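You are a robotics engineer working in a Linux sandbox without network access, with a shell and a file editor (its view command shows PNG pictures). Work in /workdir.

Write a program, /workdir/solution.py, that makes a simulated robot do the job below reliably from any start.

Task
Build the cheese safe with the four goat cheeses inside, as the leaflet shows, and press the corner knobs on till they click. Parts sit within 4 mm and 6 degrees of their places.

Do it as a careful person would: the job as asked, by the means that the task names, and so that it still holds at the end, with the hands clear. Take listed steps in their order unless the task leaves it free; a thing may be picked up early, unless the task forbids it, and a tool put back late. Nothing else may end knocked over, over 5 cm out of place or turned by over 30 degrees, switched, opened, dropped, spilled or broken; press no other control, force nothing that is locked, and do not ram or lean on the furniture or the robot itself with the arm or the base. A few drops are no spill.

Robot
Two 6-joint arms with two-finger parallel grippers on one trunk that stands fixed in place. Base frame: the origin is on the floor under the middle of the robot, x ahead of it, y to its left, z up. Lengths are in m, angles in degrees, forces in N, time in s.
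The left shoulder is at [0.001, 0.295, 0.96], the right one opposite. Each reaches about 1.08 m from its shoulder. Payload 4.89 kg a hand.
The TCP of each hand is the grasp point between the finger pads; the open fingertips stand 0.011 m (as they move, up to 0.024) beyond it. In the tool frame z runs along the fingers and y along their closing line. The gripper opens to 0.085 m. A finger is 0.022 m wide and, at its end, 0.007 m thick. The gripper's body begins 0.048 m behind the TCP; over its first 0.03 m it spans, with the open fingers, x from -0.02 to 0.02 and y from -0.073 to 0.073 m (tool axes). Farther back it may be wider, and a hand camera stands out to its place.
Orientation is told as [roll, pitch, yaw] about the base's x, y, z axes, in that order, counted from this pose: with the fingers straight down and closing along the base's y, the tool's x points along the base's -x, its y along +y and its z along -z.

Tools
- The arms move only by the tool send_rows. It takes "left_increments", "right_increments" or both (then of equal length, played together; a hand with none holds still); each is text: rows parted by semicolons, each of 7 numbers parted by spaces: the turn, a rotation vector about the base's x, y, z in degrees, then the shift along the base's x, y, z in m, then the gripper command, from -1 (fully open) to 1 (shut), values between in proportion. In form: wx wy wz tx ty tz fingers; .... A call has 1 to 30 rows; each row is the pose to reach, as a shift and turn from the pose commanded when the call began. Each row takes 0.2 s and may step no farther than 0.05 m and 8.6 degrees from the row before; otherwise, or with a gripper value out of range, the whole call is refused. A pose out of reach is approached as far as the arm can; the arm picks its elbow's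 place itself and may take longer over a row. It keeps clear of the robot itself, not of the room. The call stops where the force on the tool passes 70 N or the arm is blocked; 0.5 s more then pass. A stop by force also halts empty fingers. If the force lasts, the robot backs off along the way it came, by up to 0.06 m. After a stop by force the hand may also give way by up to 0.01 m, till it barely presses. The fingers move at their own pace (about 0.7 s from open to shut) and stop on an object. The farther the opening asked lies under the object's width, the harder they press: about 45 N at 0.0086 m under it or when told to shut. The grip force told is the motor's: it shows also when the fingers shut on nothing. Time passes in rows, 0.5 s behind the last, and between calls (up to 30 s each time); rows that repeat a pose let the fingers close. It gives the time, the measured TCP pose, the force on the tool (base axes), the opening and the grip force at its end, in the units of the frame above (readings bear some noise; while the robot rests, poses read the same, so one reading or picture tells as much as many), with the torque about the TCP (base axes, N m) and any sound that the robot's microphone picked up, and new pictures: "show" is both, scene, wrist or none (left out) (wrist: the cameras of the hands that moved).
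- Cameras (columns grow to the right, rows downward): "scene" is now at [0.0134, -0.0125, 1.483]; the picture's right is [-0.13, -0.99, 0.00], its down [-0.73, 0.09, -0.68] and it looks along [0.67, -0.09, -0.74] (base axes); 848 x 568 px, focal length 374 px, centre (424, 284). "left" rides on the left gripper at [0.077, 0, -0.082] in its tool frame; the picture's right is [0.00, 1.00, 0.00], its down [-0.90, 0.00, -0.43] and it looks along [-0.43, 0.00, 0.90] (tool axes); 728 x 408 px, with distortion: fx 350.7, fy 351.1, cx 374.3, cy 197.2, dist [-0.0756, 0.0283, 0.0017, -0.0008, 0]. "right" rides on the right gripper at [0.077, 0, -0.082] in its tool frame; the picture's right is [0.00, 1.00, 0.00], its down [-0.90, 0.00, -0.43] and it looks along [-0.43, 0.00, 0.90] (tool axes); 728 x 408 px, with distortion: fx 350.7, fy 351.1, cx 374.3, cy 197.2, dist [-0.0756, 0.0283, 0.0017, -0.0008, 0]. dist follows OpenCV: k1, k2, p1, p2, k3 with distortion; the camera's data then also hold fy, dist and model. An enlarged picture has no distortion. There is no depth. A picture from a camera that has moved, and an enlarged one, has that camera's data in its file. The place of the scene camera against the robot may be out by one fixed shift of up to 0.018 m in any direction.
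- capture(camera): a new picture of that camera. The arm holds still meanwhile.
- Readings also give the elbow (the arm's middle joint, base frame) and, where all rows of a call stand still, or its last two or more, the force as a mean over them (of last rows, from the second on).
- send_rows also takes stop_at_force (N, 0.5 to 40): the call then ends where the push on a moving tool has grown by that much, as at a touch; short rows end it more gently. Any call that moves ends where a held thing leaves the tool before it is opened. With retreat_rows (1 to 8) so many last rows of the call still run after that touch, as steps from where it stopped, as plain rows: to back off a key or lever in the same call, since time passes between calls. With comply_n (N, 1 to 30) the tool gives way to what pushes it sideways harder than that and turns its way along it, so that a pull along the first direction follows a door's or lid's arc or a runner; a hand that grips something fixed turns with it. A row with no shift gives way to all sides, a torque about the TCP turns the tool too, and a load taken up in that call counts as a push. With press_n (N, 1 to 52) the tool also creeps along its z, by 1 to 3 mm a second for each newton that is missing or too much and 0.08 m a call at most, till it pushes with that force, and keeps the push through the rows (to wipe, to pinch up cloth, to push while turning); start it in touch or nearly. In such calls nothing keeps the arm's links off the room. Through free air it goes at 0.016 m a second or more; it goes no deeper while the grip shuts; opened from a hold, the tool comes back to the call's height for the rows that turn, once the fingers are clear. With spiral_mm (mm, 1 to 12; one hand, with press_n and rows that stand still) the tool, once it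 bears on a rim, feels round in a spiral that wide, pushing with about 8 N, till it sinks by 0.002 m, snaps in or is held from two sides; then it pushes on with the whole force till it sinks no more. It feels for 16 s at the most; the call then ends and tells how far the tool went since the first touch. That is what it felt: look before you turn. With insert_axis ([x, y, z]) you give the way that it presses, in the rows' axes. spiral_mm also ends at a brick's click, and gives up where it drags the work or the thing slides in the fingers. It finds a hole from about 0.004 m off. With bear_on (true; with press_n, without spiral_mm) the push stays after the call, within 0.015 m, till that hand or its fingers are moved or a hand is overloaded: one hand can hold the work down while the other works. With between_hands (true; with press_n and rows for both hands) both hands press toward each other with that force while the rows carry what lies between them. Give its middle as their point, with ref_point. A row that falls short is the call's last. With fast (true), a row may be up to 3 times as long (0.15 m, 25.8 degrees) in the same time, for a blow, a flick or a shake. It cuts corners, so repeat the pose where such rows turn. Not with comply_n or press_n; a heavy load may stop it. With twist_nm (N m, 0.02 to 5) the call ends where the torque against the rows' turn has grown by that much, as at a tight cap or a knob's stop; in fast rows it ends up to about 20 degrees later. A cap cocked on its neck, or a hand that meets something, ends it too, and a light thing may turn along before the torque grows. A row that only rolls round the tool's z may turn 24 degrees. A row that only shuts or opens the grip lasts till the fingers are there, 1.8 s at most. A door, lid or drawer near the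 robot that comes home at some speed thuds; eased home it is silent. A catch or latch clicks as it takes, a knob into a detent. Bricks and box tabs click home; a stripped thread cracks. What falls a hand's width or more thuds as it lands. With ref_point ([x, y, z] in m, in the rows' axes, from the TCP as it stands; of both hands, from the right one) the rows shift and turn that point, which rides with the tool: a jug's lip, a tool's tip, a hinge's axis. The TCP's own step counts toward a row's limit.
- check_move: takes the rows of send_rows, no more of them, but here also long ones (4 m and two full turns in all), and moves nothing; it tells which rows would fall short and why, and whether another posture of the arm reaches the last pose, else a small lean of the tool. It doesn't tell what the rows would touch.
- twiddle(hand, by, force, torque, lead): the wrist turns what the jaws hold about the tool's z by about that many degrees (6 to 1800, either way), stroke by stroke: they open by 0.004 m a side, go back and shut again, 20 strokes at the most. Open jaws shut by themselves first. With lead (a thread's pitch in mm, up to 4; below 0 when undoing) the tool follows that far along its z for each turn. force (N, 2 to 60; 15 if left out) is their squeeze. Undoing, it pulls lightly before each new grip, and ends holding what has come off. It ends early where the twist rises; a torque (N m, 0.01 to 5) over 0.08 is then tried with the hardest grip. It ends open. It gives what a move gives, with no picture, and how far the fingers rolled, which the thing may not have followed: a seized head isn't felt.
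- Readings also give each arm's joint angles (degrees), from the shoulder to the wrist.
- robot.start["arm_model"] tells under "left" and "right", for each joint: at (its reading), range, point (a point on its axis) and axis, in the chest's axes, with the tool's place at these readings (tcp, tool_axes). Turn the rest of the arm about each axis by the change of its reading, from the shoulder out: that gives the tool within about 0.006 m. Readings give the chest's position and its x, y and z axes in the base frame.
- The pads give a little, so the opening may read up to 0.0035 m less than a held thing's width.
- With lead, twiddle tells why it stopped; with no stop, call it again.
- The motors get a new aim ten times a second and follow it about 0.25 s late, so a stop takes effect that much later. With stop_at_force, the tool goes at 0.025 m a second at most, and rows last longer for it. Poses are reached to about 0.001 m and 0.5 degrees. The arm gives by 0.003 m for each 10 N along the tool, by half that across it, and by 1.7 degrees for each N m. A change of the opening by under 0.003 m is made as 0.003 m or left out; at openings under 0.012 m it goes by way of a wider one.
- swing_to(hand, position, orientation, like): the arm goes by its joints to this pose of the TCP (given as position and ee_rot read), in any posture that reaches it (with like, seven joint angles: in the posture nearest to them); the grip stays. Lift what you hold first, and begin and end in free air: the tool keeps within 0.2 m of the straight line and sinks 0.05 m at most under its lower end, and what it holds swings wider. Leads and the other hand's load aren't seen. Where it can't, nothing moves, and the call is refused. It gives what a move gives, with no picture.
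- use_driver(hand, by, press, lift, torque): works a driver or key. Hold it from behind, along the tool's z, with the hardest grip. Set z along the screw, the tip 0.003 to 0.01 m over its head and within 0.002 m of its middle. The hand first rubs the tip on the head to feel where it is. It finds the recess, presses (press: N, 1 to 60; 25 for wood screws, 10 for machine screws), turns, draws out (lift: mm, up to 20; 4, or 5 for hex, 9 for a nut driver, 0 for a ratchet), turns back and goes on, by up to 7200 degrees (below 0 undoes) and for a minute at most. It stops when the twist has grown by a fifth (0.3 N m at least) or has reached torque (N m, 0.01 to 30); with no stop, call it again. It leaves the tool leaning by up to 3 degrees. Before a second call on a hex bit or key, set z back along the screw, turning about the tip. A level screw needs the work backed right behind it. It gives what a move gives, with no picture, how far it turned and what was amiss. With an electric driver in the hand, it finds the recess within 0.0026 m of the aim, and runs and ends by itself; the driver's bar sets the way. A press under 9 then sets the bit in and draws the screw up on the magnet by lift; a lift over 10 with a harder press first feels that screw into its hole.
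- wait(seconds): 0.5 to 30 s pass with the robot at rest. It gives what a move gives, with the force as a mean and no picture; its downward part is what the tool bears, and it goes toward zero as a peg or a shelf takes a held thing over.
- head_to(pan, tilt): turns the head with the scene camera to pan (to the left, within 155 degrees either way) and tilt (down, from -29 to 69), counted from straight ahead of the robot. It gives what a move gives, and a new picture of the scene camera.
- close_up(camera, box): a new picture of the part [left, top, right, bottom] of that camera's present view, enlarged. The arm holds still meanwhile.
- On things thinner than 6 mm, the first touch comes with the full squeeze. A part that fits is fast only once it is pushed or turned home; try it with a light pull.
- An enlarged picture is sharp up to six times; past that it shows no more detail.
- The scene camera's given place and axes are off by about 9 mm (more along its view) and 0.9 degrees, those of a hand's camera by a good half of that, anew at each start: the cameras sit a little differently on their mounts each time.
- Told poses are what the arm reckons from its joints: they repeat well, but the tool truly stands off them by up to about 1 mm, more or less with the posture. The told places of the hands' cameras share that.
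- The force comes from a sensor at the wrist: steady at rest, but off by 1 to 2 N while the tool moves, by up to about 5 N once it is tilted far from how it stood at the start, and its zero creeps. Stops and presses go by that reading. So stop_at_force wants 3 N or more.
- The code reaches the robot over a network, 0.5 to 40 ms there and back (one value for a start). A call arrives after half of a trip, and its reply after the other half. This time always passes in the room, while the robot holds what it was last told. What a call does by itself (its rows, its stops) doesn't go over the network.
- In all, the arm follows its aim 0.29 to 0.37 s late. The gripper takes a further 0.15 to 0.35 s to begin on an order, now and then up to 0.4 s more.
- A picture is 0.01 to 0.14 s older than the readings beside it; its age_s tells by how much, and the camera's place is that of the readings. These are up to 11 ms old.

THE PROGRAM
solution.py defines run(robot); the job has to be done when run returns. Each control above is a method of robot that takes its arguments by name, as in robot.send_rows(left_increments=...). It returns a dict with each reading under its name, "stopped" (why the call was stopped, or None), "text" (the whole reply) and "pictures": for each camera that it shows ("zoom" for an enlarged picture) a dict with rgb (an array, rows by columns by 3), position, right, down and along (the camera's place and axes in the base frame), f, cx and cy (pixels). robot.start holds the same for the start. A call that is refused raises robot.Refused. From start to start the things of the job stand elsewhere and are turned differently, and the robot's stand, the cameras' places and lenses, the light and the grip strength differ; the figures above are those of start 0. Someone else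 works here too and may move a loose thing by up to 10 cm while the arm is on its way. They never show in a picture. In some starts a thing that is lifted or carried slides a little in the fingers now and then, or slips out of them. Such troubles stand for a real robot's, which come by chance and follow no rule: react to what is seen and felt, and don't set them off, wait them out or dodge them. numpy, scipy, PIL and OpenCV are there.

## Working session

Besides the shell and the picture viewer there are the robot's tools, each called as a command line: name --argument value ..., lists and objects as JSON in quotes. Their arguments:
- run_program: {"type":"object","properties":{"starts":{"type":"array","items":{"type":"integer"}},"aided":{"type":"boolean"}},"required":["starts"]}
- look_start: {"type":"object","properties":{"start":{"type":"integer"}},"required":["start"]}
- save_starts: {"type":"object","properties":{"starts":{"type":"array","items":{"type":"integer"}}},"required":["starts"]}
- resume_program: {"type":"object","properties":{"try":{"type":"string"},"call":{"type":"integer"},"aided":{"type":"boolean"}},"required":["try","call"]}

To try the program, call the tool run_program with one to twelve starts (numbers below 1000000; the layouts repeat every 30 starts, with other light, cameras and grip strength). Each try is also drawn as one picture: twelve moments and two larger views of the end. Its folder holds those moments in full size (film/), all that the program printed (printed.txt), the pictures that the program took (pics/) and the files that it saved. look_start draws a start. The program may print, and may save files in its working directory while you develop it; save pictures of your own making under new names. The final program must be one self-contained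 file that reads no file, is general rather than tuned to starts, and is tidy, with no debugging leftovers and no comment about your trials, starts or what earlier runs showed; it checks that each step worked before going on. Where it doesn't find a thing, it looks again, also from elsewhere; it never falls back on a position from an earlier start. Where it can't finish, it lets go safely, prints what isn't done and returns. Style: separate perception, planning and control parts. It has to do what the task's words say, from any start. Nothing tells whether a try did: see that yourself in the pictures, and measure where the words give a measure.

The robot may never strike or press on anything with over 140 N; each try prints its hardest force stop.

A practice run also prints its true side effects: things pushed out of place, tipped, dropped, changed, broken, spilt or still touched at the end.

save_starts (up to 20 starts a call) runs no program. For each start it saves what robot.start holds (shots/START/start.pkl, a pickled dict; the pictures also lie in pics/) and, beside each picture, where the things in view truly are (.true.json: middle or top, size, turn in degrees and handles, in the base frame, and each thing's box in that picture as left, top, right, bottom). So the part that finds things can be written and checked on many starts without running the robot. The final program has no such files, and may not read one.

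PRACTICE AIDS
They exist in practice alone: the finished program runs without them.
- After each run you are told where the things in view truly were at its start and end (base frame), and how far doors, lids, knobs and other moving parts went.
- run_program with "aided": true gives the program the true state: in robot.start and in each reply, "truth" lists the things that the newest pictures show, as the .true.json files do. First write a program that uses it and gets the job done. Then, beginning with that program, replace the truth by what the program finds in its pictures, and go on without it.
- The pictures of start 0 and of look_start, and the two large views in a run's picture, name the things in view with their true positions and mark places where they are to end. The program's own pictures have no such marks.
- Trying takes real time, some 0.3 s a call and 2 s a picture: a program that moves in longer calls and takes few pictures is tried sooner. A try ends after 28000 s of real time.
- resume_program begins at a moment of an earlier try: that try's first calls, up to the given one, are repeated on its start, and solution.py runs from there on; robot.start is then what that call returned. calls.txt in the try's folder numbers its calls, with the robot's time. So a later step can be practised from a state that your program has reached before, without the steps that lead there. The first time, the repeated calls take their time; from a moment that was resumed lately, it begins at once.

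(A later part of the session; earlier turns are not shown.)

View /workdir/view/m1.png

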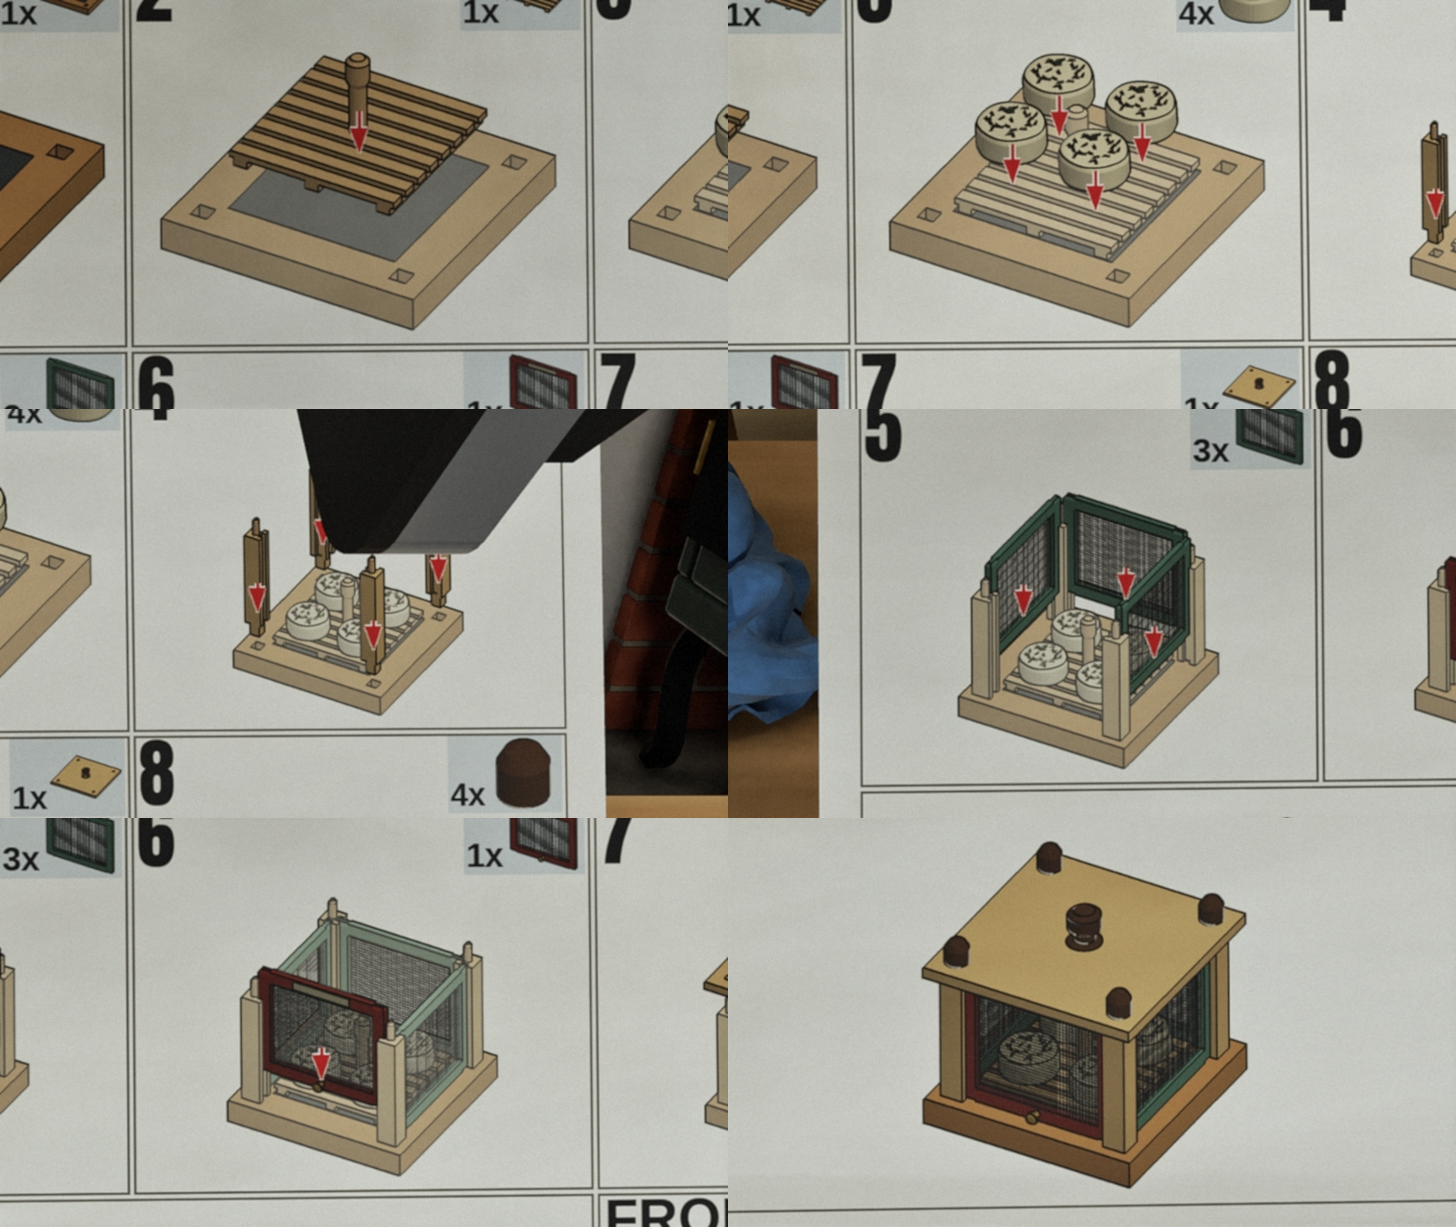

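View /workdir/view/m2.png

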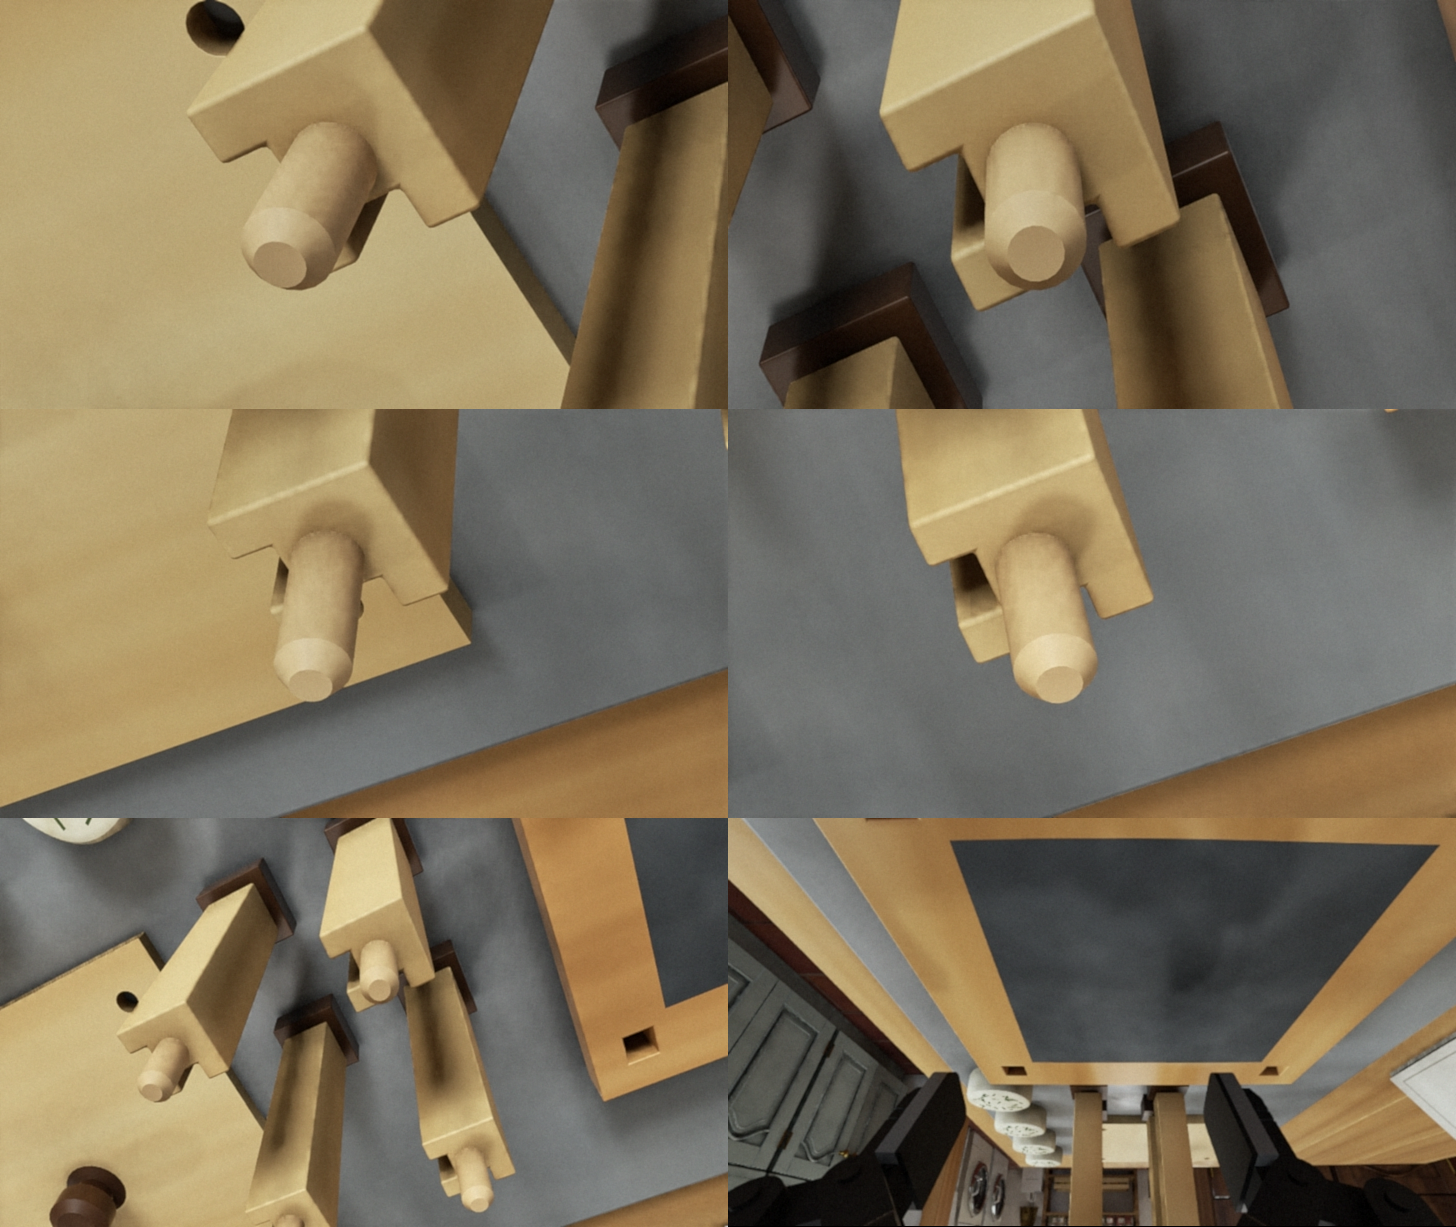

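View /workdir/view/m3.png

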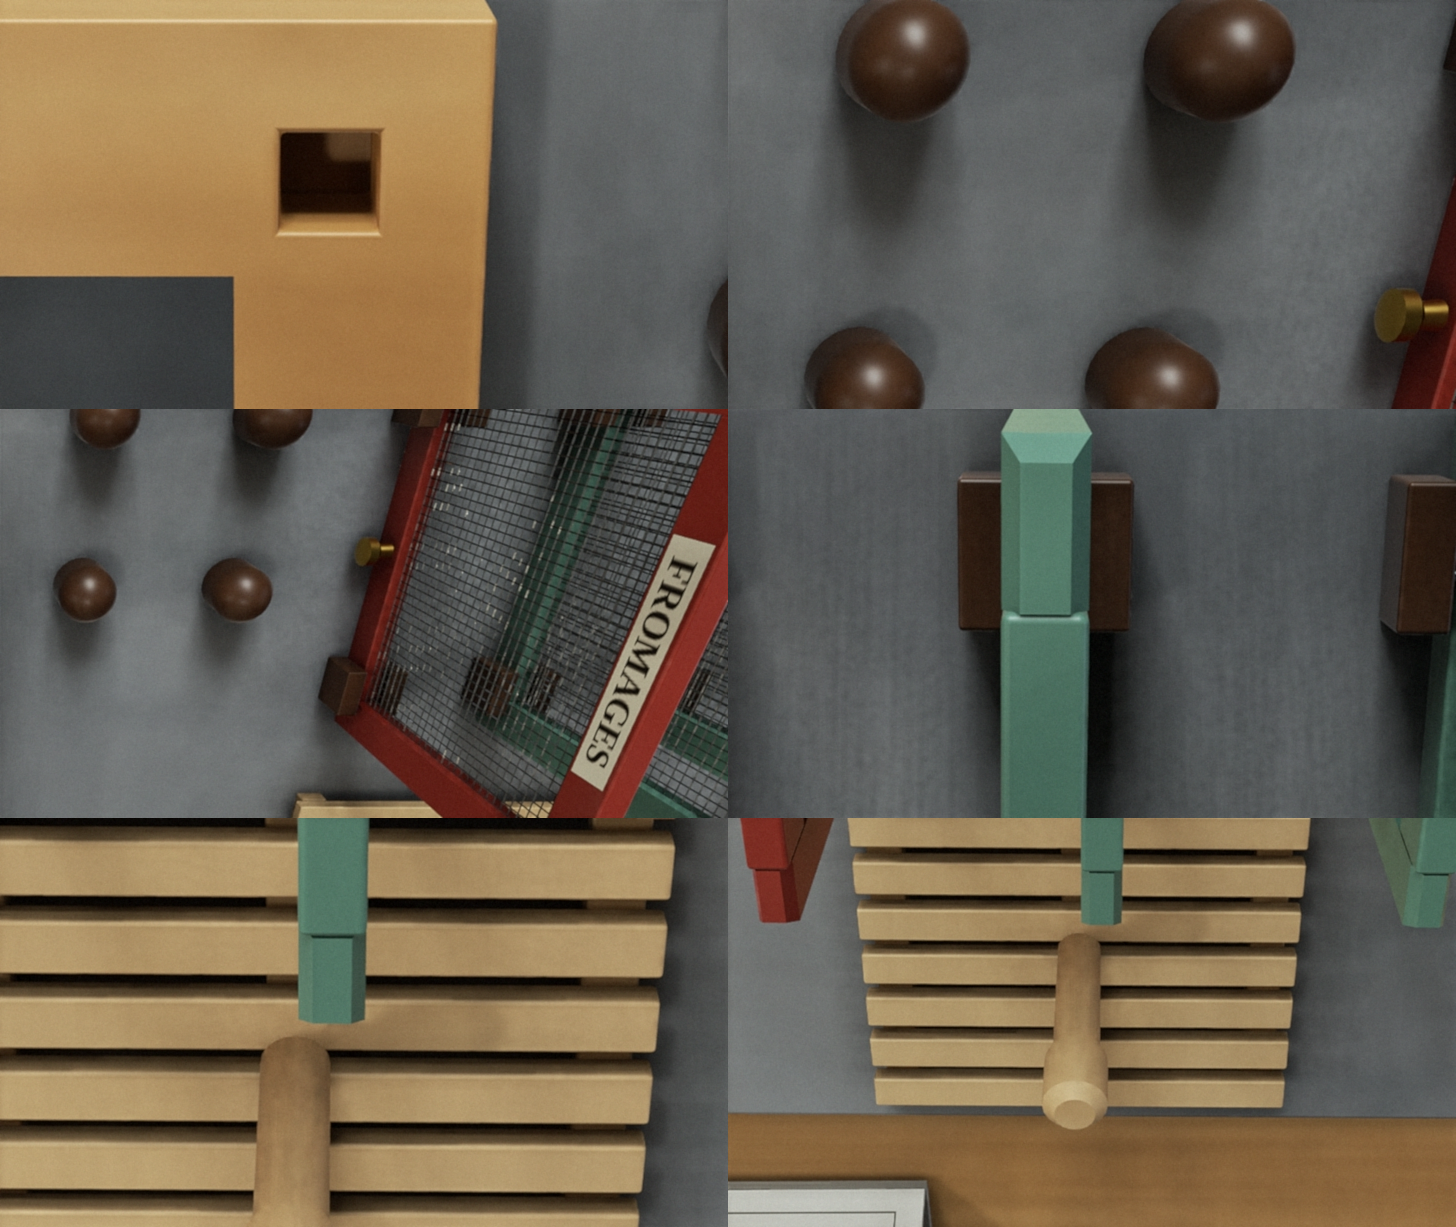

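```bash
cd /workdir; cat > dev/base.py <<'E'
import numpy as np, cv2, json, pickle, time
from scipy.spatial.transform import Rotation as Rot
from PIL import Image
np.set_printoptions(precision=4,suppress=True,linewidth=200)
R0=np.diag([-1.,1.,-1.])
def rpy2R(e): return Rot.from_euler('xyz',e,degrees=True).as_matrix()@R0
def R2rpy(R): return Rot.from_matrix(R@R0).as_euler('xyz',degrees=True)
def gcmd(w): return float(np.clip(1-2*w/0.085,-1,1))
class Rig:
    def __init__(s,robot):
        s.r=robot; s.last=robot.start; s.g={'left':-1,'right':-1}; s.n=0; s.cmd={}
        for h in s.g:
            w=s.last[h+'_gripper_width']; s.g[h]=-1 if w>0.08 else 1
            s.cmd[h]=(s.pos(h),s.R(h))
    def pos(s,h): return np.array(s.last[h+'_position'],float)
    def R(s,h): return rpy2R(s.last[h+'_ee_rot'])
    def move(s,h,p,e=None,g=None,step=0.04,rstep=8,hold=1,**kw):
        p0,Ra=s.cmd[h]; Rb=Ra if e is None else (rpy2R(e) if np.ndim(e)==1 else e)
        if p is None: p=p0
        if g is not None: s.g[h]=g
        d=np.array(p)-p0; w=Rot.from_matrix(Rb@Ra.T).as_rotvec(degrees=True)
        n=int(max(1,np.ceil(np.linalg.norm(d)/step),np.ceil(np.linalg.norm(w)/rstep)))
        if n+hold>30:
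            s.move(h,p0+d/2,R2rpy(Rot.from_rotvec(w/2,degrees=True).as_matrix()@Ra),step=step,rstep=rstep,hold=0,**kw)
            return s.move(h,p,Rb,step=step,rstep=rstep,hold=hold,**kw)
        fr=[(i+1)/n for i in range(n)]+[1]*hold
        rows=';'.join(' '.join('%.5f'%x for x in [*(w*f),*(d*f),s.g[h]]) for f in fr)
        s.last=s.r.send_rows(**{h+'_increments':rows},**kw)
        print('move',h,np.array(p),R2rpy(Rb).round(1),'err mm',((s.pos(h)-p)*1000).round(1),Rot.from_matrix(s.R(h)@Rb.T).as_rotvec(degrees=True).round(2),'F',s.last[h+'_ft_force'],'M',s.last[h+'_moment'],'w',s.last[h+'_gripper_width'],s.last[h+'_gripper_force'],s.last['stopped'],'J',s.last[h+'_joint angles'])
        s.cmd[h]=(np.array(p,float),Rb)
        if s.last['stopped'] or 'press_n' in kw: 
            s.cmd[h]=(s.pos(h),s.R(h)); print(s.last['text'])
        return s.last
    def save(s,name,pic,r):
        pic=dict(pic); pic['tcp']=s.pos('right'); pic['rot']=s.last['right_ee_rot']; pic['truth']=r.get('truth'); pic['width']=s.last['right_gripper_width']
        pickle.dump(pic,open(name+'.pkl','wb')); Image.fromarray(pic['rgb']).save(name+'.png')
    def cap(s,cam,name):
        r=s.r.capture(camera=cam); s.save(name,r['pictures'][cam],r); return r['pictures'][cam]
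    def zoom(s,cam,box,name):
        r=s.r.close_up(camera=cam,box=box); s.save(name,r['pictures']['zoom'],r); return r['pictures']['zoom']
def project(pic,P):
    P=np.atleast_2d(P)-pic['position']
    x=P@pic['right'];y=P@pic['down'];z=P@pic['along'];x=x/z;y=y/z
    if 'dist' in pic:
        k1,k2,p1,p2,k3=pic['dist'];r2=x*x+y*y;s=1+k1*r2+k2*r2*r2+k3*r2**3
        x,y=x*s+2*p1*x*y+p2*(r2+2*x*x),y*s+p1*(r2+2*y*y)+2*p2*x*y
    return np.stack([pic['f']*x+pic['cx'],pic.get('fy',pic['f'])*y+pic['cy']],-1)
def boxat(pic,P,w=122):
    c=project(pic,P)[0];H,Wd=pic['rgb'].shape[:2];h=w*H/Wd
    l=np.clip(c[0]-w/2,0,Wd-w);t=np.clip(c[1]-h/2,0,H-h)
    return [int(l),int(t),int(l+w),int(t+h)]
E
cat > dev/e3.py <<'E'
def run(robot):
    g=Rig(robot)
    O=np.array([0.829,-0.267,0.742]); a=np.radians(-45)
    U=np.array([np.cos(a),np.sin(a),0]);V=np.array([-np.sin(a),np.cos(a),0]);Z=np.array([0,0,1.])
    W=lambda u,v,z:O+u*U+v*V+z*Z
    g.move('left',[0.45,0.35,1.1])
    g.move('right',W(0,0,0.25),[0,0,45])
    k=0
    for yaw,pit in [(45,0),(135,0),(45,25),(-45,0),(-135,0),(-135,20),(-45,20),(0,0)]:
        R=rpy2R([0,pit,yaw]); c=W(0,0,0.03)
        al=R@np.array([-0.43+0.9*0.12,0,0.9+0.43*0.12]); al/=np.linalg.norm(al)
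        p=c-al*0.30-R@np.array([0.077,0,-0.082])
        g.move('right',p,[0,pit,yaw]); pic=g.cap('right','cal%d'%k)
        print(g.last['right_position'],g.last['right_ee_rot'],{kk:v for kk,v in pic.items() if kk!='rgb'})
        z=g.zoom('right',boxat(pic,c,480),'calz%d'%k);k+=1
        print({kk:v for kk,v in z.items() if kk!='rgb'})
    p=W(0,0,0.15)
    g.move('right',p,[0,0,45])
    for i in range(3): g.move('right',p,[0,0,45])
    r=robot.wait(seconds=1); print(r['text'])
    for d in [(0.0005,0,0),(0.001,0,0),(0.001,0.0005,0),(0,0,0),(0,0,-0.01),(0,0,-0.02),(0,0,0),(0.003,0,0),(0,0,0)]:
        g.move('right',p+d,[0,0,45])
    for e in [(0.2,0,45),(0.4,0,45),(0,0,45),(0,0.3,45),(0,0,45.3)]:
        g.move('right',p,e)
    for w in [0.06,0.05,0.04,0.03,0.02,0.015,0.0]:
        g.move('right',p,[0,0,45],g=gcmd(w),hold=2); g.cap('right','fing%d'%int(w*1000))
    print(g.last['text'])
E
cat dev/base.py dev/e3.py > solution.py
```

```text
(no output)
```

run_program --starts '[0]'

```text
start 0: the program ran to its end; ended at 65 s after 59 calls; force stops 0; side effects: none; picture: runs/005_start0/film.png
truly, at the start (base frame, m): cheese safe floor middle [0.829, -0.267, 0.757], turned -45.0 degrees; drying rack middle [0.691, 0.019, 0.776], turned -45.0 degrees; goat cheese middle [0.861, -0.448, 0.753], turned -45.0 degrees; goat cheese middle [0.917, -0.504, 0.753], turned -45.0 degrees; goat cheese middle [0.974, -0.561, 0.753], turned -45.0 degrees; goat cheese middle [1.03, -0.617, 0.753], turned -45.0 degrees; grooved post middle [0.906, -0.395, 0.82], turned -45.0 degrees; grooved post middle [0.945, -0.433, 0.82], turned -45.0 degrees; grooved post middle [0.949, -0.352, 0.82], turned -45.0 degrees; grooved post middle [0.988,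 -0.391, 0.82], turned -45.0 degrees; gauze panel middle [0.489, -0.016, 0.801], turned 45.0 degrees; gauze panel middle [0.529, -0.055, 0.801], turned 45.0 degrees; gauze panel middle [0.569, -0.095, 0.801], turned 45.0 degrees; front panel middle [0.612, -0.138, 0.801], turned 45.0 degrees; safe roof middle [1.105, -0.472, 0.762], turned -45.0 degrees; corner knob middle [0.614, -0.206, 0.753], turned -45.0 degrees
truly, at the end (base frame, m): cheese safe floor middle [0.829, -0.267, 0.757], turned -45.0 degrees; drying rack middle [0.691, 0.019, 0.776], turned -45.0 degrees; goat cheese middle [0.861, -0.448, 0.753], turned -45.0 degrees; goat cheese middle [0.917, -0.504, 0.753], turned -45.0 degrees; goat cheese middle [0.974, -0.561, 0.753], turned -45.0 degrees; goat cheese middle [1.03, -0.617, 0.753], turned -45.0 degrees; grooved post middle [0.906, -0.395, 0.82], turned -45.0 degrees; grooved post middle [0.945, -0.433, 0.82], turned -45.0 degrees; grooved post middle [0.949, -0.352, 0.82], turned -45.0 degrees; grooved post middle [0.988, -0.391, 0.82], turned -45.0 degrees; gauze panel middle [0.489, -0.016, 0.801], turned 45.0 degrees; gauze panel middle [0.529, -0.055, 0.801], turned 45.0 degrees; gauze panel middle [0.569, -0.095, 0.801], turned 45.0 degrees; front panel middle [0.612, -0.138, 0.801], turned 45.0 degrees; safe roof middle [1.105, -0.472, 0.762], turned -45.0 degrees; corner knob middle [0.614, -0.206, 0.753], turned -45.0 degrees
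ne J [-0.3, 39.7, 0.0, 75.4, 122.4, 88.4, -68.4]
move right [ 0.829 -0.267  0.892] [ 0.   0.  45.3] err mm [-11.6 -16.6   1.9] [ 0.1  -7.62 23.33] F [0.0, 0.4, -0.2] M [-0.06, -0.01, 0.0] w 0.0851 0.1 None J [-0.3, 39.7, 0.0, 75.4, 122.4, 88.4, -68.9]
move right [ 0.829 -0.267  0.892] [ 0.  0. 45.] err mm [-11.6 -16.6   1.9] [ 0.05 -7.62 23.13] F [0.2, 0.1, -0.3] M [-0.01, 0.01, 0.01] w 0.0603 0.1 None J [-0.3, 39.7, 0.0, 75.4, 122.4, 88.4, -68.4]
move right [ 0.829 -0.267  0.892] [ 0.  0. 45.] err mm [-11.6 -16.6   1.9] [ 0.05 -7.62 23.13] F [0.3, 0.2, 0.0] M [-0.02, 0.03, 0.01] w 0.0503 0.0 None J [-0.3, 39.7, 0.0, 75.4, 122.4, 88.4, -68.4]
move right [ 0.829 -0.267  0.892] [ 0.  0. 45.] err mm [-11.6 -16.6   1.9] [ 0.05 -7.62 23.13] F [0.4, 0.4, 0.0] M [-0.05, 0.04, 0.01] w 0.0403 0.1 None J [-0.3, 39.7, 0.0, 75.4, 122.4, 88.4, -68.4]
move right [ 0.829 -0.267  0.892] [ 0.  0. 45.] err mm [-11.6 -16.6   1.9] [ 0.05 -7.62 23.13] F [0.1, 0.2, 0.2] M [-0.02, 0.01, 0.0] w 0.0303 0.1 None J [-0.3, 39.7, 0.0, 75.4, 122.4, 88.4, -68.4]
move right [ 0.829 -0.267  0.892] [ 0.  0. 45.] err mm [-11.6 -16.6   1.9] [ 0.05 -7.62 23.13] F [0.3, 0.5, -0.2] M [-0.06, 0.03, 0.0] w 0.0204 0.1 None J [-0.3, 39.7, 0.0, 75.4, 122.4, 88.4, -68.4]
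move right [ 0.829 -0.267  0.892] [ 0.  0. 45.] err mm [-11.6 -16.6   1.9] [ 0.05 -7.62 23.13] F [0.3, 0.4, 0.1] M [-0.05, 0.04, 0.0] w 0.0152 0.2 None J [-0.3, 39.7, 0.0, 75.4, 122.4, 88.4, -68.4]
move right [ 0.829 -0.267  0.892] [ 0.  0. 45.] err mm [-11.6 -16.6   1.9] [ 0.05 -7.62 23.13] F [0.3, 0.7, -0.2] M [-0.09, 0.03, 0.0] w 0.0 33.2 None J [-0.3, 39.7, 0.0, 75.4, 122.4, 88.4, -68.4]
t: 64.7
left_position: [0.4496, 0.3499, 1.0999]
left_ee_rot: [0.1, 0.1, 0.1]
left_ft_force: [0.5, 0.5, -0.4]
left_mean force: [0.31, 0.47, -0.36]
left_moment: [-0.07, 0.07, -0.01]
left_gripper_width: 0.0851
left_gripper_force: 0.1
left_joint angles: [-9.5, -16.1, 0.0, 110.0, 93.8, 90.1, -9.5]
left_elbow: [-0.0549, 0.3939, 1.368]
right_position: [0.8174, -0.2836, 0.8939]
right_ee_rot: [-6.3, -4.2, 68.4]
right_ft_force: [0.3, 0.7, -0.2]
right_mean force: [0.27, 0.32, -0.11]
right_moment: [-0.09, 0.03, 0.0]
right_gripper_width: 0.0
right_gripper_force: 33.2
right_joint angles: [-0.3, 39.7, 0.0, 75.4, 122.4, 88.4, -68.4]
right_elbow: [0.3311, -0.4151, 1.2869]
right joints allow a turn about the tool's z of: [240.0, -100.0]
chest position: [0.0, -0.0, 0.9601]
chest axes: [[1.0, 0.0, 0.0], [0.0, 1.0, 0.0], [0.0, 0.0, 1.0]]
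head pan, tilt: [-7.2, 47.4]
```

```bash
cd /workdir; cat $(ls -d runs/* | tail -1)/printed.txt | cut -c1-330
```

```text
move left [0.45 0.35 1.1 ] [0.1 0.  0.1] err mm [-0.5  0.2 -0.2] [-0.1  0.1  0. ] F [0.4, -0.1, -0.2] M [0.03, 0.06, -0.01] w 0.0851 0.0 None J [-9.6, -16.2, 0.0, 110.0, 93.8, 90.0, -9.6]
move right [ 0.829 -0.267  0.992] [ 0.  0. 45.] err mm [-0.6  0.5 -0.7] [-0.14  0.14 -0.1 ] F [-0.1, 0.2, -0.5] M [-0.02, -0.03, 0.0] w 0.0851 0.0 None J [1.5, 41.8, 0.0, 54.5, 96.1, 90.1, -43.4]
move right [ 0.8155 -0.2805  0.9742] [ 0.  0. 45.] err mm [ 0.   0.7 -0.1] [-0.14  0.14 -0.2 ] F [0.1, 0.5, 0.1] M [-0.06, 0.0, 0.0] w 0.0851 0.0 None J [0.5, 39.7, 0.0, 60.6, 100.2, 90.1, -44.3]
[0.8155, -0.2798, 0.9741] [0.0, 0.2, 44.8] {'position': array([ 0.7601, -0.3341,  1.0556]), 'right': array([-0.7044,  0.7098,  0.0012]), 'down': array([0.6423, 0.6366, 0.4268]), 'along': array([ 0.3022,  0.3014, -0.9043]), 'f': 350.7, 'cx': 374.3, 'cy': 197.2, 'fy': 351.1, 'dist': array([-0.0756,  0.0283,  0.0017, -0.0008,  0.  
{'position': array([ 0.7601, -0.3341,  1.0557]), 'right': array([-0.7044,  0.7098,  0.0011]), 'down': array([0.6423, 0.6367, 0.4267]), 'along': array([ 0.3022,  0.3013, -0.9044]), 'f': 508.6, 'cx': 366.7, 'cy': 267.3, 'age_s': 0.071}
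move right [ 0.8425 -0.2805  0.9742] [  0.   0. 135.] err mm [0.2 0.1 0. ] [ 0.    0.14 -0.2 ] F [-0.1, 0.4, -0.5] M [-0.07, -0.02, -0.02] w 0.0851 0.0 None J [0.4, 44.0, 0.0, 53.2, 97.1, 90.0, -134.4]
[0.8427, -0.2804, 0.9742] [0.1, -0.1, 134.8] {'position': array([ 0.8958, -0.335 ,  1.0555]), 'right': array([-0.7103, -0.7039,  0.0026]), 'down': array([-0.6337,  0.641 ,  0.4333]), 'along': array([-0.3067,  0.306 , -0.9012]), 'f': 350.7, 'cx': 374.3, 'cy': 197.2, 'fy': 351.1, 'dist': array([-0.0756,  0.0283,  0.0017, -0.0008, 
{'position': array([ 0.8958, -0.335 ,  1.0555]), 'right': array([-0.7105, -0.7037,  0.0026]), 'down': array([-0.6335,  0.6412,  0.4332]), 'along': array([-0.3065,  0.3061, -0.9013]), 'f': 508.5, 'cx': 366.7, 'cy': 271.9, 'age_s': 0.067}
move right [ 0.8771 -0.2189  0.9633] [-0. 25. 45.] err mm [-11.8 -16.5   1.4] [ 7.34 -0.48 23.25] F [0.8, 0.1, 1.0] M [0.03, 0.08, -0.07] w 0.0851 0.1 None J [7.8, 70.3, 0.0, 3.2, 61.0, 104.5, -59.7]
[0.8653, -0.2354, 0.9647] [3.8, 18.6, 69.7] {'position': array([ 0.8529, -0.2814,  1.0663]), 'right': array([-0.9281,  0.3669,  0.0638]), 'down': array([0.3721, 0.9207, 0.1178]), 'along': array([-0.0155,  0.133 , -0.991 ]), 'f': 350.7, 'cx': 374.3, 'cy': 197.2, 'fy': 351.1, 'dist': array([-0.0756,  0.0283,  0.0017, -0.0008,  0. 
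{'position': array([ 0.853 , -0.2815,  1.0663]), 'right': array([-0.9283,  0.3664,  0.0634]), 'down': array([0.3716, 0.9209, 0.1181]), 'along': array([-0.015 ,  0.1332, -0.991 ]), 'f': 508.7, 'cx': 347.9, 'cy': 261.3, 'age_s': 0.074}
move right [ 0.8155 -0.2535  0.9742] [  0.   0. -45.] err mm [-12.2 -16.5   2.3] [-7.65  0.1  22.94] F [-0.1, 1.0, 0.6] M [-0.13, 0.0, -0.01] w 0.0851 0.1 None J [3.7, 38.3, 0.0, 63.3, 102.5, 97.5, 25.6]
[0.8033, -0.27, 0.9765] [-6.4, -4.1, -21.8] {'position': array([ 0.7291, -0.2311,  1.0517]), 'right': array([ 0.3767,  0.9197, -0.1114]), 'down': array([ 0.826 , -0.279 ,  0.4899]), 'along': array([ 0.4195, -0.2765, -0.8646]), 'f': 350.7, 'cx': 374.3, 'cy': 197.2, 'fy': 351.1, 'dist': array([-0.0756,  0.0283,  0.0017, -0.0008,  
{'position': array([ 0.7293, -0.2311,  1.0517]), 'right': array([ 0.3762,  0.9198, -0.1117]), 'down': array([ 0.8263, -0.2785,  0.4897]), 'along': array([ 0.4193, -0.2765, -0.8648]), 'f': 507.4, 'cx': 298.0, 'cy': 287.5, 'age_s': 0.069}
move right [ 0.8425 -0.2535  0.9742] [   0.    0. -135.] err mm [-11.5 -16.7   1.8] [-0.17  7.81 23.22] F [0.3, 0.4, 0.7] M [-0.06, 0.05, -0.01] w 0.0851 0.1 None J [1.6, 48.1, 0.0, 44.2, 84.6, 91.5, 113.5]
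[0.831, -0.2702, 0.976] [-6.4, -4.4, -111.5] {'position': array([ 0.8687, -0.1965,  1.0507]), 'right': array([ 0.921 , -0.373 , -0.1128]), 'down': array([-0.2732, -0.8246,  0.4954]), 'along': array([-0.2778, -0.4255, -0.8612]), 'f': 350.7, 'cx': 374.3, 'cy': 197.2, 'fy': 351.1, 'dist': array([-0.0756,  0.0283,  0.0017, -0.0008, 
{'position': array([ 0.8687, -0.1965,  1.0507]), 'right': array([ 0.9212, -0.3725, -0.1126]), 'down': array([-0.2729, -0.8247,  0.4954]), 'along': array([-0.2774, -0.4256, -0.8613]), 'f': 507.0, 'cx': 322.9, 'cy': 301.0, 'age_s': 0.064}
move right [ 0.7928 -0.3032  0.9685] [   0.   20. -135.] err mm [-11.4 -17.2   2.3] [-5.88  1.84 23.88] F [0.7, 0.4, -0.4] M [-0.05, 0.09, 0.02] w 0.0851 0.0 None J [-7.2, 30.1, 0.0, 79.4, 114.5, 76.7, 104.2]
[0.7814, -0.3204, 0.9708] [1.7, 14.1, -110.6] {'position': array([ 0.7973, -0.2683,  1.0685]), 'right': array([ 0.9325, -0.3599,  0.0274]), 'down': array([-0.358 , -0.9125,  0.1982]), 'along': array([-0.0464, -0.1947, -0.9798]), 'f': 350.7, 'cx': 374.3, 'cy': 197.2, 'fy': 351.1, 'dist': array([-0.0756,  0.0283,  0.0017, -0.0008,
{'position': array([ 0.7973, -0.2683,  1.0685]), 'right': array([ 0.9325, -0.36  ,  0.0271]), 'down': array([-0.3581, -0.9124,  0.1984]), 'along': array([-0.0468, -0.1948, -0.9798]), 'f': 507.0, 'cx': 324.5, 'cy': 301.0, 'age_s': 0.088}
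move right [ 0.8652 -0.3032  0.9685] [ -0.  20. -45.] err mm [-11.7 -16.8   1.9] [-1.86 -5.87 23.48] F [-0.4, -0.6, 0.0] M [0.08, -0.06, -0.04] w 0.0851 0.1 None J [-4.2, 55.4, 0.0, 30.8, 73.2, 84.4, 16.4]
[0.8535, -0.32, 0.9704] [1.7, 14.1, -21.0] {'position': array([ 0.8002, -0.3026,  1.0678]), 'right': array([0.3662, 0.9302, 0.0276]), 'down': array([ 0.9103, -0.3643,  0.1969]), 'along': array([ 0.1932, -0.0469, -0.98  ]), 'f': 350.7, 'cx': 374.3, 'cy': 197.2, 'fy': 351.1, 'dist': array([-0.0756,  0.0283,  0.0017, -0.0008,  0.  
{'position': array([ 0.8002, -0.3025,  1.0677]), 'right': array([0.3665, 0.93  , 0.0275]), 'down': array([ 0.9102, -0.3646,  0.1967]), 'along': array([ 0.193 , -0.0471, -0.9801]), 'f': 507.4, 'cx': 298.0, 'cy': 287.5, 'age_s': 0.094}
move right [ 0.8098 -0.267   0.9742] [0. 0. 0.] err mm [-11.9 -17.1   1.7] [-5.61 -5.68 23.11] F [0.5, 0.7, 0.1] M [-0.1, 0.07, -0.01] w 0.0851 0.0 None J [1.6, 34.1, 0.0, 71.9, 112.4, 94.5, -21.8]
[0.7979, -0.2841, 0.9759] [-6.6, -4.4, 23.4] {'position': array([ 0.7173, -0.3082,  1.0506]), 'right': array([-0.3863,  0.9153, -0.1143]), 'down': array([0.7774, 0.3898, 0.4937]), 'along': array([ 0.4964,  0.1018, -0.8621]), 'f': 350.7, 'cx': 374.3, 'cy': 197.2, 'fy': 351.1, 'dist': array([-0.0756,  0.0283,  0.0017, -0.0008,  0.
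{'position': array([ 0.7173, -0.3081,  1.0508]), 'right': array([-0.3859,  0.9155, -0.1142]), 'down': array([0.7776, 0.3894, 0.4937]), 'along': array([ 0.4963,  0.1017, -0.8621]), 'f': 508.2, 'cx': 314.9, 'cy': 267.6, 'age_s': 0.079}
move right [ 0.829 -0.267  0.892] [ 0.  0. 45.] err mm [-11.8 -16.9   1.9] [ 0.06 -7.62 23.23] F [0.2, 0.5, -0.1] M [-0.07, 0.02, 0.01] w 0.0851 0.0 None J [-0.4, 39.6, 0.0, 75.5, 122.5, 88.4, -68.5]
move right [ 0.829 -0.267  0.892] [ 0.  0. 45.] err mm [-11.8 -16.8   2. ] [ 0.05 -7.62 23.13] F [0.3, 0.4, 0.1] M [-0.05, 0.04, 0.01] w 0.0851 0.0 None J [-0.3, 39.6, 0.0, 75.5, 122.5, 88.4, -68.4]
move right [ 0.829 -0.267  0.892] [ 0.  0. 45.] err mm [-11.8 -16.8   1.9] [ 0.05 -7.62 23.13] F [-0.1, 0.4, 0.1] M [-0.06, -0.02, 0.01] w 0.0851 0.1 None J [-0.3, 39.6, 0.0, 75.5, 122.5, 88.4, -68.4]
move right [ 0.829 -0.267  0.892] [ 0.  0. 45.] err mm [-11.8 -16.8   1.9] [ 0.05 -7.62 23.13] F [0.0, 0.5, 0.1] M [-0.06, -0.01, 0.0] w 0.0851 0.0 None J [-0.3, 39.6, 0.0, 75.5, 122.5, 88.4, -68.4]
t: 36.6
left_position: [0.4496, 0.3499, 1.0999]
left_ee_rot: [0.1, 0.1, 0.1]
left_ft_force: [0.8, 0.4, -0.4]
left_mean force: [0.73, 0.43, -0.38]
left_moment: [-0.04, 0.12, -0.01]
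left_gripper_width: 0.0851
left_gripper_force: 0.1
left_joint angles: [-9.5, -16.1, 0.0, 110.0, 93.8, 90.1, -9.5]
left_elbow: [-0.0549, 0.3939, 1.368]
right_position: [0.8172, -0.2838, 0.8939]
right_ee_rot: [-6.3, -4.2, 68.4]
right_ft_force: [0.1, 0.6, 0.0]
right_mean force: [0.1, 0.41, 0.05]
right_moment: [-0.07, 0.0, 0.0]
right_gripper_width: 0.0851
right_gripper_force: 0.0
right_joint angles: [-0.3, 39.6, 0.0, 75.5, 122.5, 88.4, -68.4]
right_elbow: [0.331, -0.415, 1.287]
chest position: [0.0, -0.0, 0.9601]
chest axes: [[1.0, 0.0, 0.0], [0.0, 1.0, 0.0], [0.0, 0.0, 1.0]]
head pan, tilt: [-7.2, 47.4]
move right [ 0.8295 -0.267   0.892 ] [ 0.  0. 45.] err mm [-11.4 -17.1   2. ] [ 0.05 -7.62 23.13] F [0.0, 0.2, 0.3] M [-0.03, 0.0, 0.02] w 0.0851 0.1 None J [-0.4, 39.7, 0.0, 75.2, 122.4, 88.4, -68.4]
move right [ 0.83  -0.267  0.892] [ 0.  0. 45.] err mm [-11.9 -17.1   2. ] [ 0.05 -7.62 23.13] F [0.1, 0.3, 0.0] M [-0.05, 0.0, 0.01] w 0.0851 0.1 None J [-0.4, 39.7, 0.0, 75.2, 122.4, 88.4, -68.4]
move right [ 0.83   -0.2665  0.892 ] [ 0.  0. 45.] err mm [-11.7 -16.5   2.1] [ 0.05 -7.62 23.13] F [0.2, 0.7, 0.5] M [-0.1, 0.03, 0.0] w 0.0851 0.1 None J [-0.3, 39.8, 0.0, 75.2, 122.3, 88.4, -68.4]
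move right [ 0.829 -0.267  0.892] [ 0.  0. 45.] err mm [-11.4 -16.6   1.8] [ 0.05 -7.62 23.13] F [0.4, 0.6, 0.0] M [-0.07, 0.06, 0.0] w 0.0851 0.0 None J [-0.3, 39.7, 0.0, 75.4, 122.4, 88.4, -68.4]
move right [ 0.829 -0.267  0.882] [ 0.  0. 45.] err mm [-11.5 -16.6   2.2] [ 0.05 -7.62 23.13] F [-0.5, 0.2, -0.2] M [-0.02, -0.07, 0.01] w 0.0851 0.0 None J [-0.3, 40.3, 0.0, 75.9, 123.6, 88.4, -68.4]
move right [ 0.829 -0.267  0.872] [ 0.  0. 45.] err mm [-11.3 -16.6   1.4] [ 0.05 -7.62 23.13] F [0.4, 0.8, 0.3] M [-0.11, 0.06, 0.0] w 0.0851 0.0 None J [-0.3, 41.0, 0.0, 76.4, 124.8, 88.4, -68.4]
move right [ 0.829 -0.267  0.892] [ 0.  0. 45.] err mm [-11.6 -16.7   1.9] [ 0.05 -7.62 23.13] F [0.2, 0.5, -0.4] M [-0.07, 0.02, 0.0] w 0.0851 0.0 None J [-0.3, 39.7, 0.0, 75.4, 122.4, 88.4, -68.4]
move right [ 0.832 -0.267  0.892] [ 0.  0. 45.] err mm [-11.4 -17.2   2. ] [ 0.05 -7.62 23.13] F [0.0, 1.0, -0.2] M [-0.13, -0.02, -0.01] w 0.0851 0.1 None J [-0.4, 40.0, 0.0, 74.7, 122.1, 88.4, -68.4]
move right [ 0.829 -0.267  0.892] [ 0.  0. 45.] err mm [-11.6 -16.5   1.9] [ 0.05 -7.62 23.13] F [0.3, 0.2, 0.0] M [-0.01, 0.03, 0.01] w 0.0851 0.1 None J [-0.3, 39.7, 0.0, 75.4, 122.5, 88.4, -68.4]
move right [ 0.829 -0.267  0.892] [ 0.2  0.  45. ] err mm [-11.6 -16.5   1.9] [-0.06 -7.79 23.13] F [0.0, 0.5, 0.0] M [-0.06, -0.01, 0.0] w 0.0851 0.1 None J [-0.3, 39.7, 0.0, 75.4, 122.4, 88.4, -68.4]
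move right [ 0.829 -0.267  0.892] [ 0.4  0.  45. ] err mm [-11.6 -16.6   1.9] [-0.17 -7.95 23.12] F [0.1, 0.3, -0.3] M [-0.03, -0.01, 0.0] w 0.0851 0.1 None J [-0.3, 39.7, 0.0, 75.4, 122.4, 88.4, -68.4]
move right [ 0.829 -0.267  0.892] [ 0.  0. 45.] err mm [-11.6 -16.6   1.9] [ 0.05 -7.62 23.13] F [0.2, 0.5, -0.2] M [-0.06, 0.01, 0.0] w 0.0851 0.1 None J [-0.3, 39.7, 0.0, 75.4, 122.4, 88.4, -68.4]
move right [ 0.829 -0.267  0.892] [ 0.   0.3 45. ] err mm [-11.6 -16.5   1.9] [ 0.3  -7.78 23.15] F [-0.1, 0.6, 0.1] M [-0.08, -0.03, 0.0] w 0.0851 0.0 None J [-0.3, 39.7, 0.0, 75.4, 122.4, 88.4, -68.4]
move right [ 0.829 -0.267  0.892] [ 0.   0.  45.3] err mm [-11.6 -16.6   1.9] [ 0.1  -7.62 23.33] F [0.0, 0.4, -0.2] M [-0.06, -0.01, 0.0] w 0.0851 0.1 None J [-0.3, 39.7, 0.0, 75.4, 122.4, 88.4, -68.9]
move right [ 0.829 -0.267  0.892] [ 0.  0. 45.] err mm [-11.6 -16.6   1.9] [ 0.05 -7.62 23.13] F [0.2, 0.1, -0.3] M [-0.01, 0.01, 0.01] w 0.0603 0.1 None J [-0.3, 39.7, 0.0, 75.4, 122.4, 88.4, -68.4]
move right [ 0.829 -0.267  0.892] [ 0.  0. 45.] err mm [-11.6 -16.6   1.9] [ 0.05 -7.62 23.13] F [0.3, 0.2, 0.0] M [-0.02, 0.03, 0.01] w 0.0503 0.0 None J [-0.3, 39.7, 0.0, 75.4, 122.4, 88.4, -68.4]
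move right [ 0.829 -0.267  0.892] [ 0.  0. 45.] err mm [-11.6 -16.6   1.9] [ 0.05 -7.62 23.13] F [0.4, 0.4, 0.0] M [-0.05, 0.04, 0.01] w 0.0403 0.1 None J [-0.3, 39.7, 0.0, 75.4, 122.4, 88.4, -68.4]
move right [ 0.829 -0.267  0.892] [ 0.  0. 45.] err mm [-11.6 -16.6   1.9] [ 0.05 -7.62 23.13] F [0.1, 0.2, 0.2] M [-0.02, 0.01, 0.0] w 0.0303 0.1 None J [-0.3, 39.7, 0.0, 75.4, 122.4, 88.4, -68.4]
move right [ 0.829 -0.267  0.892] [ 0.  0. 45.] err mm [-11.6 -16.6   1.9] [ 0.05 -7.62 23.13] F [0.3, 0.5, -0.2] M [-0.06, 0.03, 0.0] w 0.0204 0.1 None J [-0.3, 39.7, 0.0, 75.4, 122.4, 88.4, -68.4]
move right [ 0.829 -0.267  0.892] [ 0.  0. 45.] err mm [-11.6 -16.6   1.9] [ 0.05 -7.62 23.13] F [0.3, 0.4, 0.1] M [-0.05, 0.04, 0.0] w 0.0152 0.2 None J [-0.3, 39.7, 0.0, 75.4, 122.4, 88.4, -68.4]
move right [ 0.829 -0.267  0.892] [ 0.  0. 45.] err mm [-11.6 -16.6   1.9] [ 0.05 -7.62 23.13] F [0.3, 0.7, -0.2] M [-0.09, 0.03, 0.0] w 0.0 33.2 None J [-0.3, 39.7, 0.0, 75.4, 122.4, 88.4, -68.4]
t: 64.7
left_position: [0.4496, 0.3499, 1.0999]
left_ee_rot: [0.1, 0.1, 0.1]
left_ft_force: [0.5, 0.5, -0.4]
left_mean force: [0.31, 0.47, -0.36]
left_moment: [-0.07, 0.07, -0.01]
left_gripper_width: 0.0851
left_gripper_force: 0.1
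left_joint angles: [-9.5, -16.1, 0.0, 110.0, 93.8, 90.1, -9.5]
left_elbow: [-0.0549, 0.3939, 1.368]
right_position: [0.8174, -0.2836, 0.8939]
right_ee_rot: [-6.3, -4.2, 68.4]
right_ft_force: [0.3, 0.7, -0.2]
right_mean force: [0.27, 0.32, -0.11]
right_moment: [-0.09, 0.03, 0.0]
right_gripper_width: 0.0
right_gripper_force: 33.2
right_joint angles: [-0.3, 39.7, 0.0, 75.4, 122.4, 88.4, -68.4]
right_elbow: [0.3311, -0.4151, 1.2869]
right joints allow a turn about the tool's z of: [240.0, -100.0]
chest position: [0.0, -0.0, 0.9601]
chest axes: [[1.0, 0.0, 0.0], [0.0, 1.0, 0.0], [0.0, 0.0, 1.0]]
head pan, tilt: [-7.2, 47.4]
```

```bash
cd /workdir; cat > dev/kin.py <<'E'
class Kinematics:
    def __init__(self, start, hand):
        m = start["arm_model"][hand]
        pt = np.array(m["point"]) + np.array(start["chest position"])
        n = np.array(m["axis"][1])
        flat = lambda v: v - (v @ n) * n
        self.base = np.array([pt[0][0], pt[0][1], pt[1][2]])
        self.offset = (pt[5] - self.base) @ n
        self.upper = np.linalg.norm(flat(pt[3] - pt[1]))
        self.fore = np.linalg.norm(flat(pt[4] - pt[3]))
        tcp = np.array(m["tcp"]) + np.array(start["chest position"])
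        z = -np.array(m["axis"][6]) * np.sign(m["axis"][6][2])
        self.tool = (tcp - pt[5]) @ z
        self.knuckle = np.linalg.norm(tcp - self.tool * z - pt[5])
    def solve(self, p, R):
        w = p - self.tool * R[:, 2] - self.base
        j1 = np.arctan2(w[1], w[0]) - np.arcsin(self.offset / np.hypot(w[0], w[1]))
        n = np.array([-np.sin(j1), np.cos(j1), 0.0])
        e = np.cross(R[:, 2], n); e /= np.linalg.norm(e)
        L = np.linalg.norm(w - self.knuckle * e - self.offset * n)
        c = (L**2 - self.upper**2 - self.fore**2) / (2 * self.upper * self.fore)
        j7 = np.degrees(np.arctan2(R[:, 1] @ e, -R[:, 0] @ e))
        return np.degrees(j1), np.degrees(np.arccos(np.clip(c, -1, 1))), j7, self.upper + self.fore - L
E
cat dev/base.py dev/kin.py > dev/lib0.py; cd dev; python3 -c "
from lib0 import *
st=pickle.load(open('../shots/0/start.pkl','rb'))
K=Kinematics(st,'right'); print(vars(K))
for p,e in [([0.8155,-0.2798,0.9741],[0,0.2,44.8]),([0.8427, -0.2804, 0.9742],[0.1, -0.1, 134.8]),([0.8653, -0.2354, 0.9647],[3.8, 18.6, 69.7]),([0.831, -0.2702, 0.976],[-6.4, -4.4, -111.5]),([0.8535, -0.32, 0.9704],[1.7, 14.1, -21.0])]:
    print(np.array(K.solve(np.array(p),rpy2R(e))))
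for t in [30,35,40,45,50,55,60]: print(t,np.array(K.solve(np.array([1.107,-0.486,0.775]),rpy2R([0,-t,0]))))
for t in [10,15,20,25,30]: print(t,np.array(K.solve(np.array([1.032,-0.631,0.765]),rpy2R([0,-t,-12]))))
for t in [0,10,15,20,25,30]: print(t,np.array(K.solve(np.array([0.99,-0.40,0.89]),rpy2R([0,-t,-45]))),np.array(K.solve(np.array([0.99,-0.40,0.89]),rpy2R([0,-t,45]))))
"
```

```text
{'base': array([ 0.06  , -0.42  ,  0.9601]), 'offset': np.float64(0.13393488999999995), 'upper': np.float64(0.424956792526665), 'fore': np.float64(0.3919799228580277), 'tool': np.float64(0.24207528), 'knuckle': np.float64(0.10001476291616901)}
[  0.5194  60.5991 -44.2804   0.1114]
[   0.414    53.1617 -134.3861    0.0862]
[  7.8046   3.5896 -59.6916   0.0004]
[  1.6475  44.09   113.4938   0.0596]
[-4.2001 30.7286 16.3617  0.0291]
30 [-12.3725   0.     -10.7564  -0.0149]
35 [-12.6152   0.     -10.3887  -0.0023]
40 [-12.8523  16.2092  -9.9138   0.0081]
45 [-13.0809  22.846   -9.3303   0.0162]
50 [-13.2975  26.4389  -8.6383   0.0216]
55 [-13.499   28.1057  -7.8399   0.0244]
60 [-13.682   28.1507  -6.9399   0.0245]
10 [-20.3411   0.      -8.2161  -0.0281]
15 [-20.5268   0.      -8.2403  -0.0088]
20 [-20.7165  17.1251  -8.1982   0.0091]
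25 [-20.9085  28.6487  -8.0854   0.0254]
30 [-21.1009  35.9297  -7.8982   0.0398]
0 [-7.0464  0.     37.9536 -0.0214] [ -7.0464   0.     -52.0464  -0.0214]
10 [-5.3812 17.4266 39.1885  0.0094] [ -9.174   18.3875 -53.7568   0.0105]
15 [-4.5221 27.8264 39.4999  0.0239] [-10.2661  28.9382 -54.3305   0.0259]
20 [-3.6547 34.9528 39.5859  0.0376] [-11.3647  36.3632 -54.7022   0.0407]
25 [-2.7871 40.4926 39.4258  0.0504] [-12.4597  42.2774 -54.8537   0.0549]
30 [-1.9279 44.9576 38.9943  0.062 ] [-13.5401  47.1868 -54.7591   0.0682]
```

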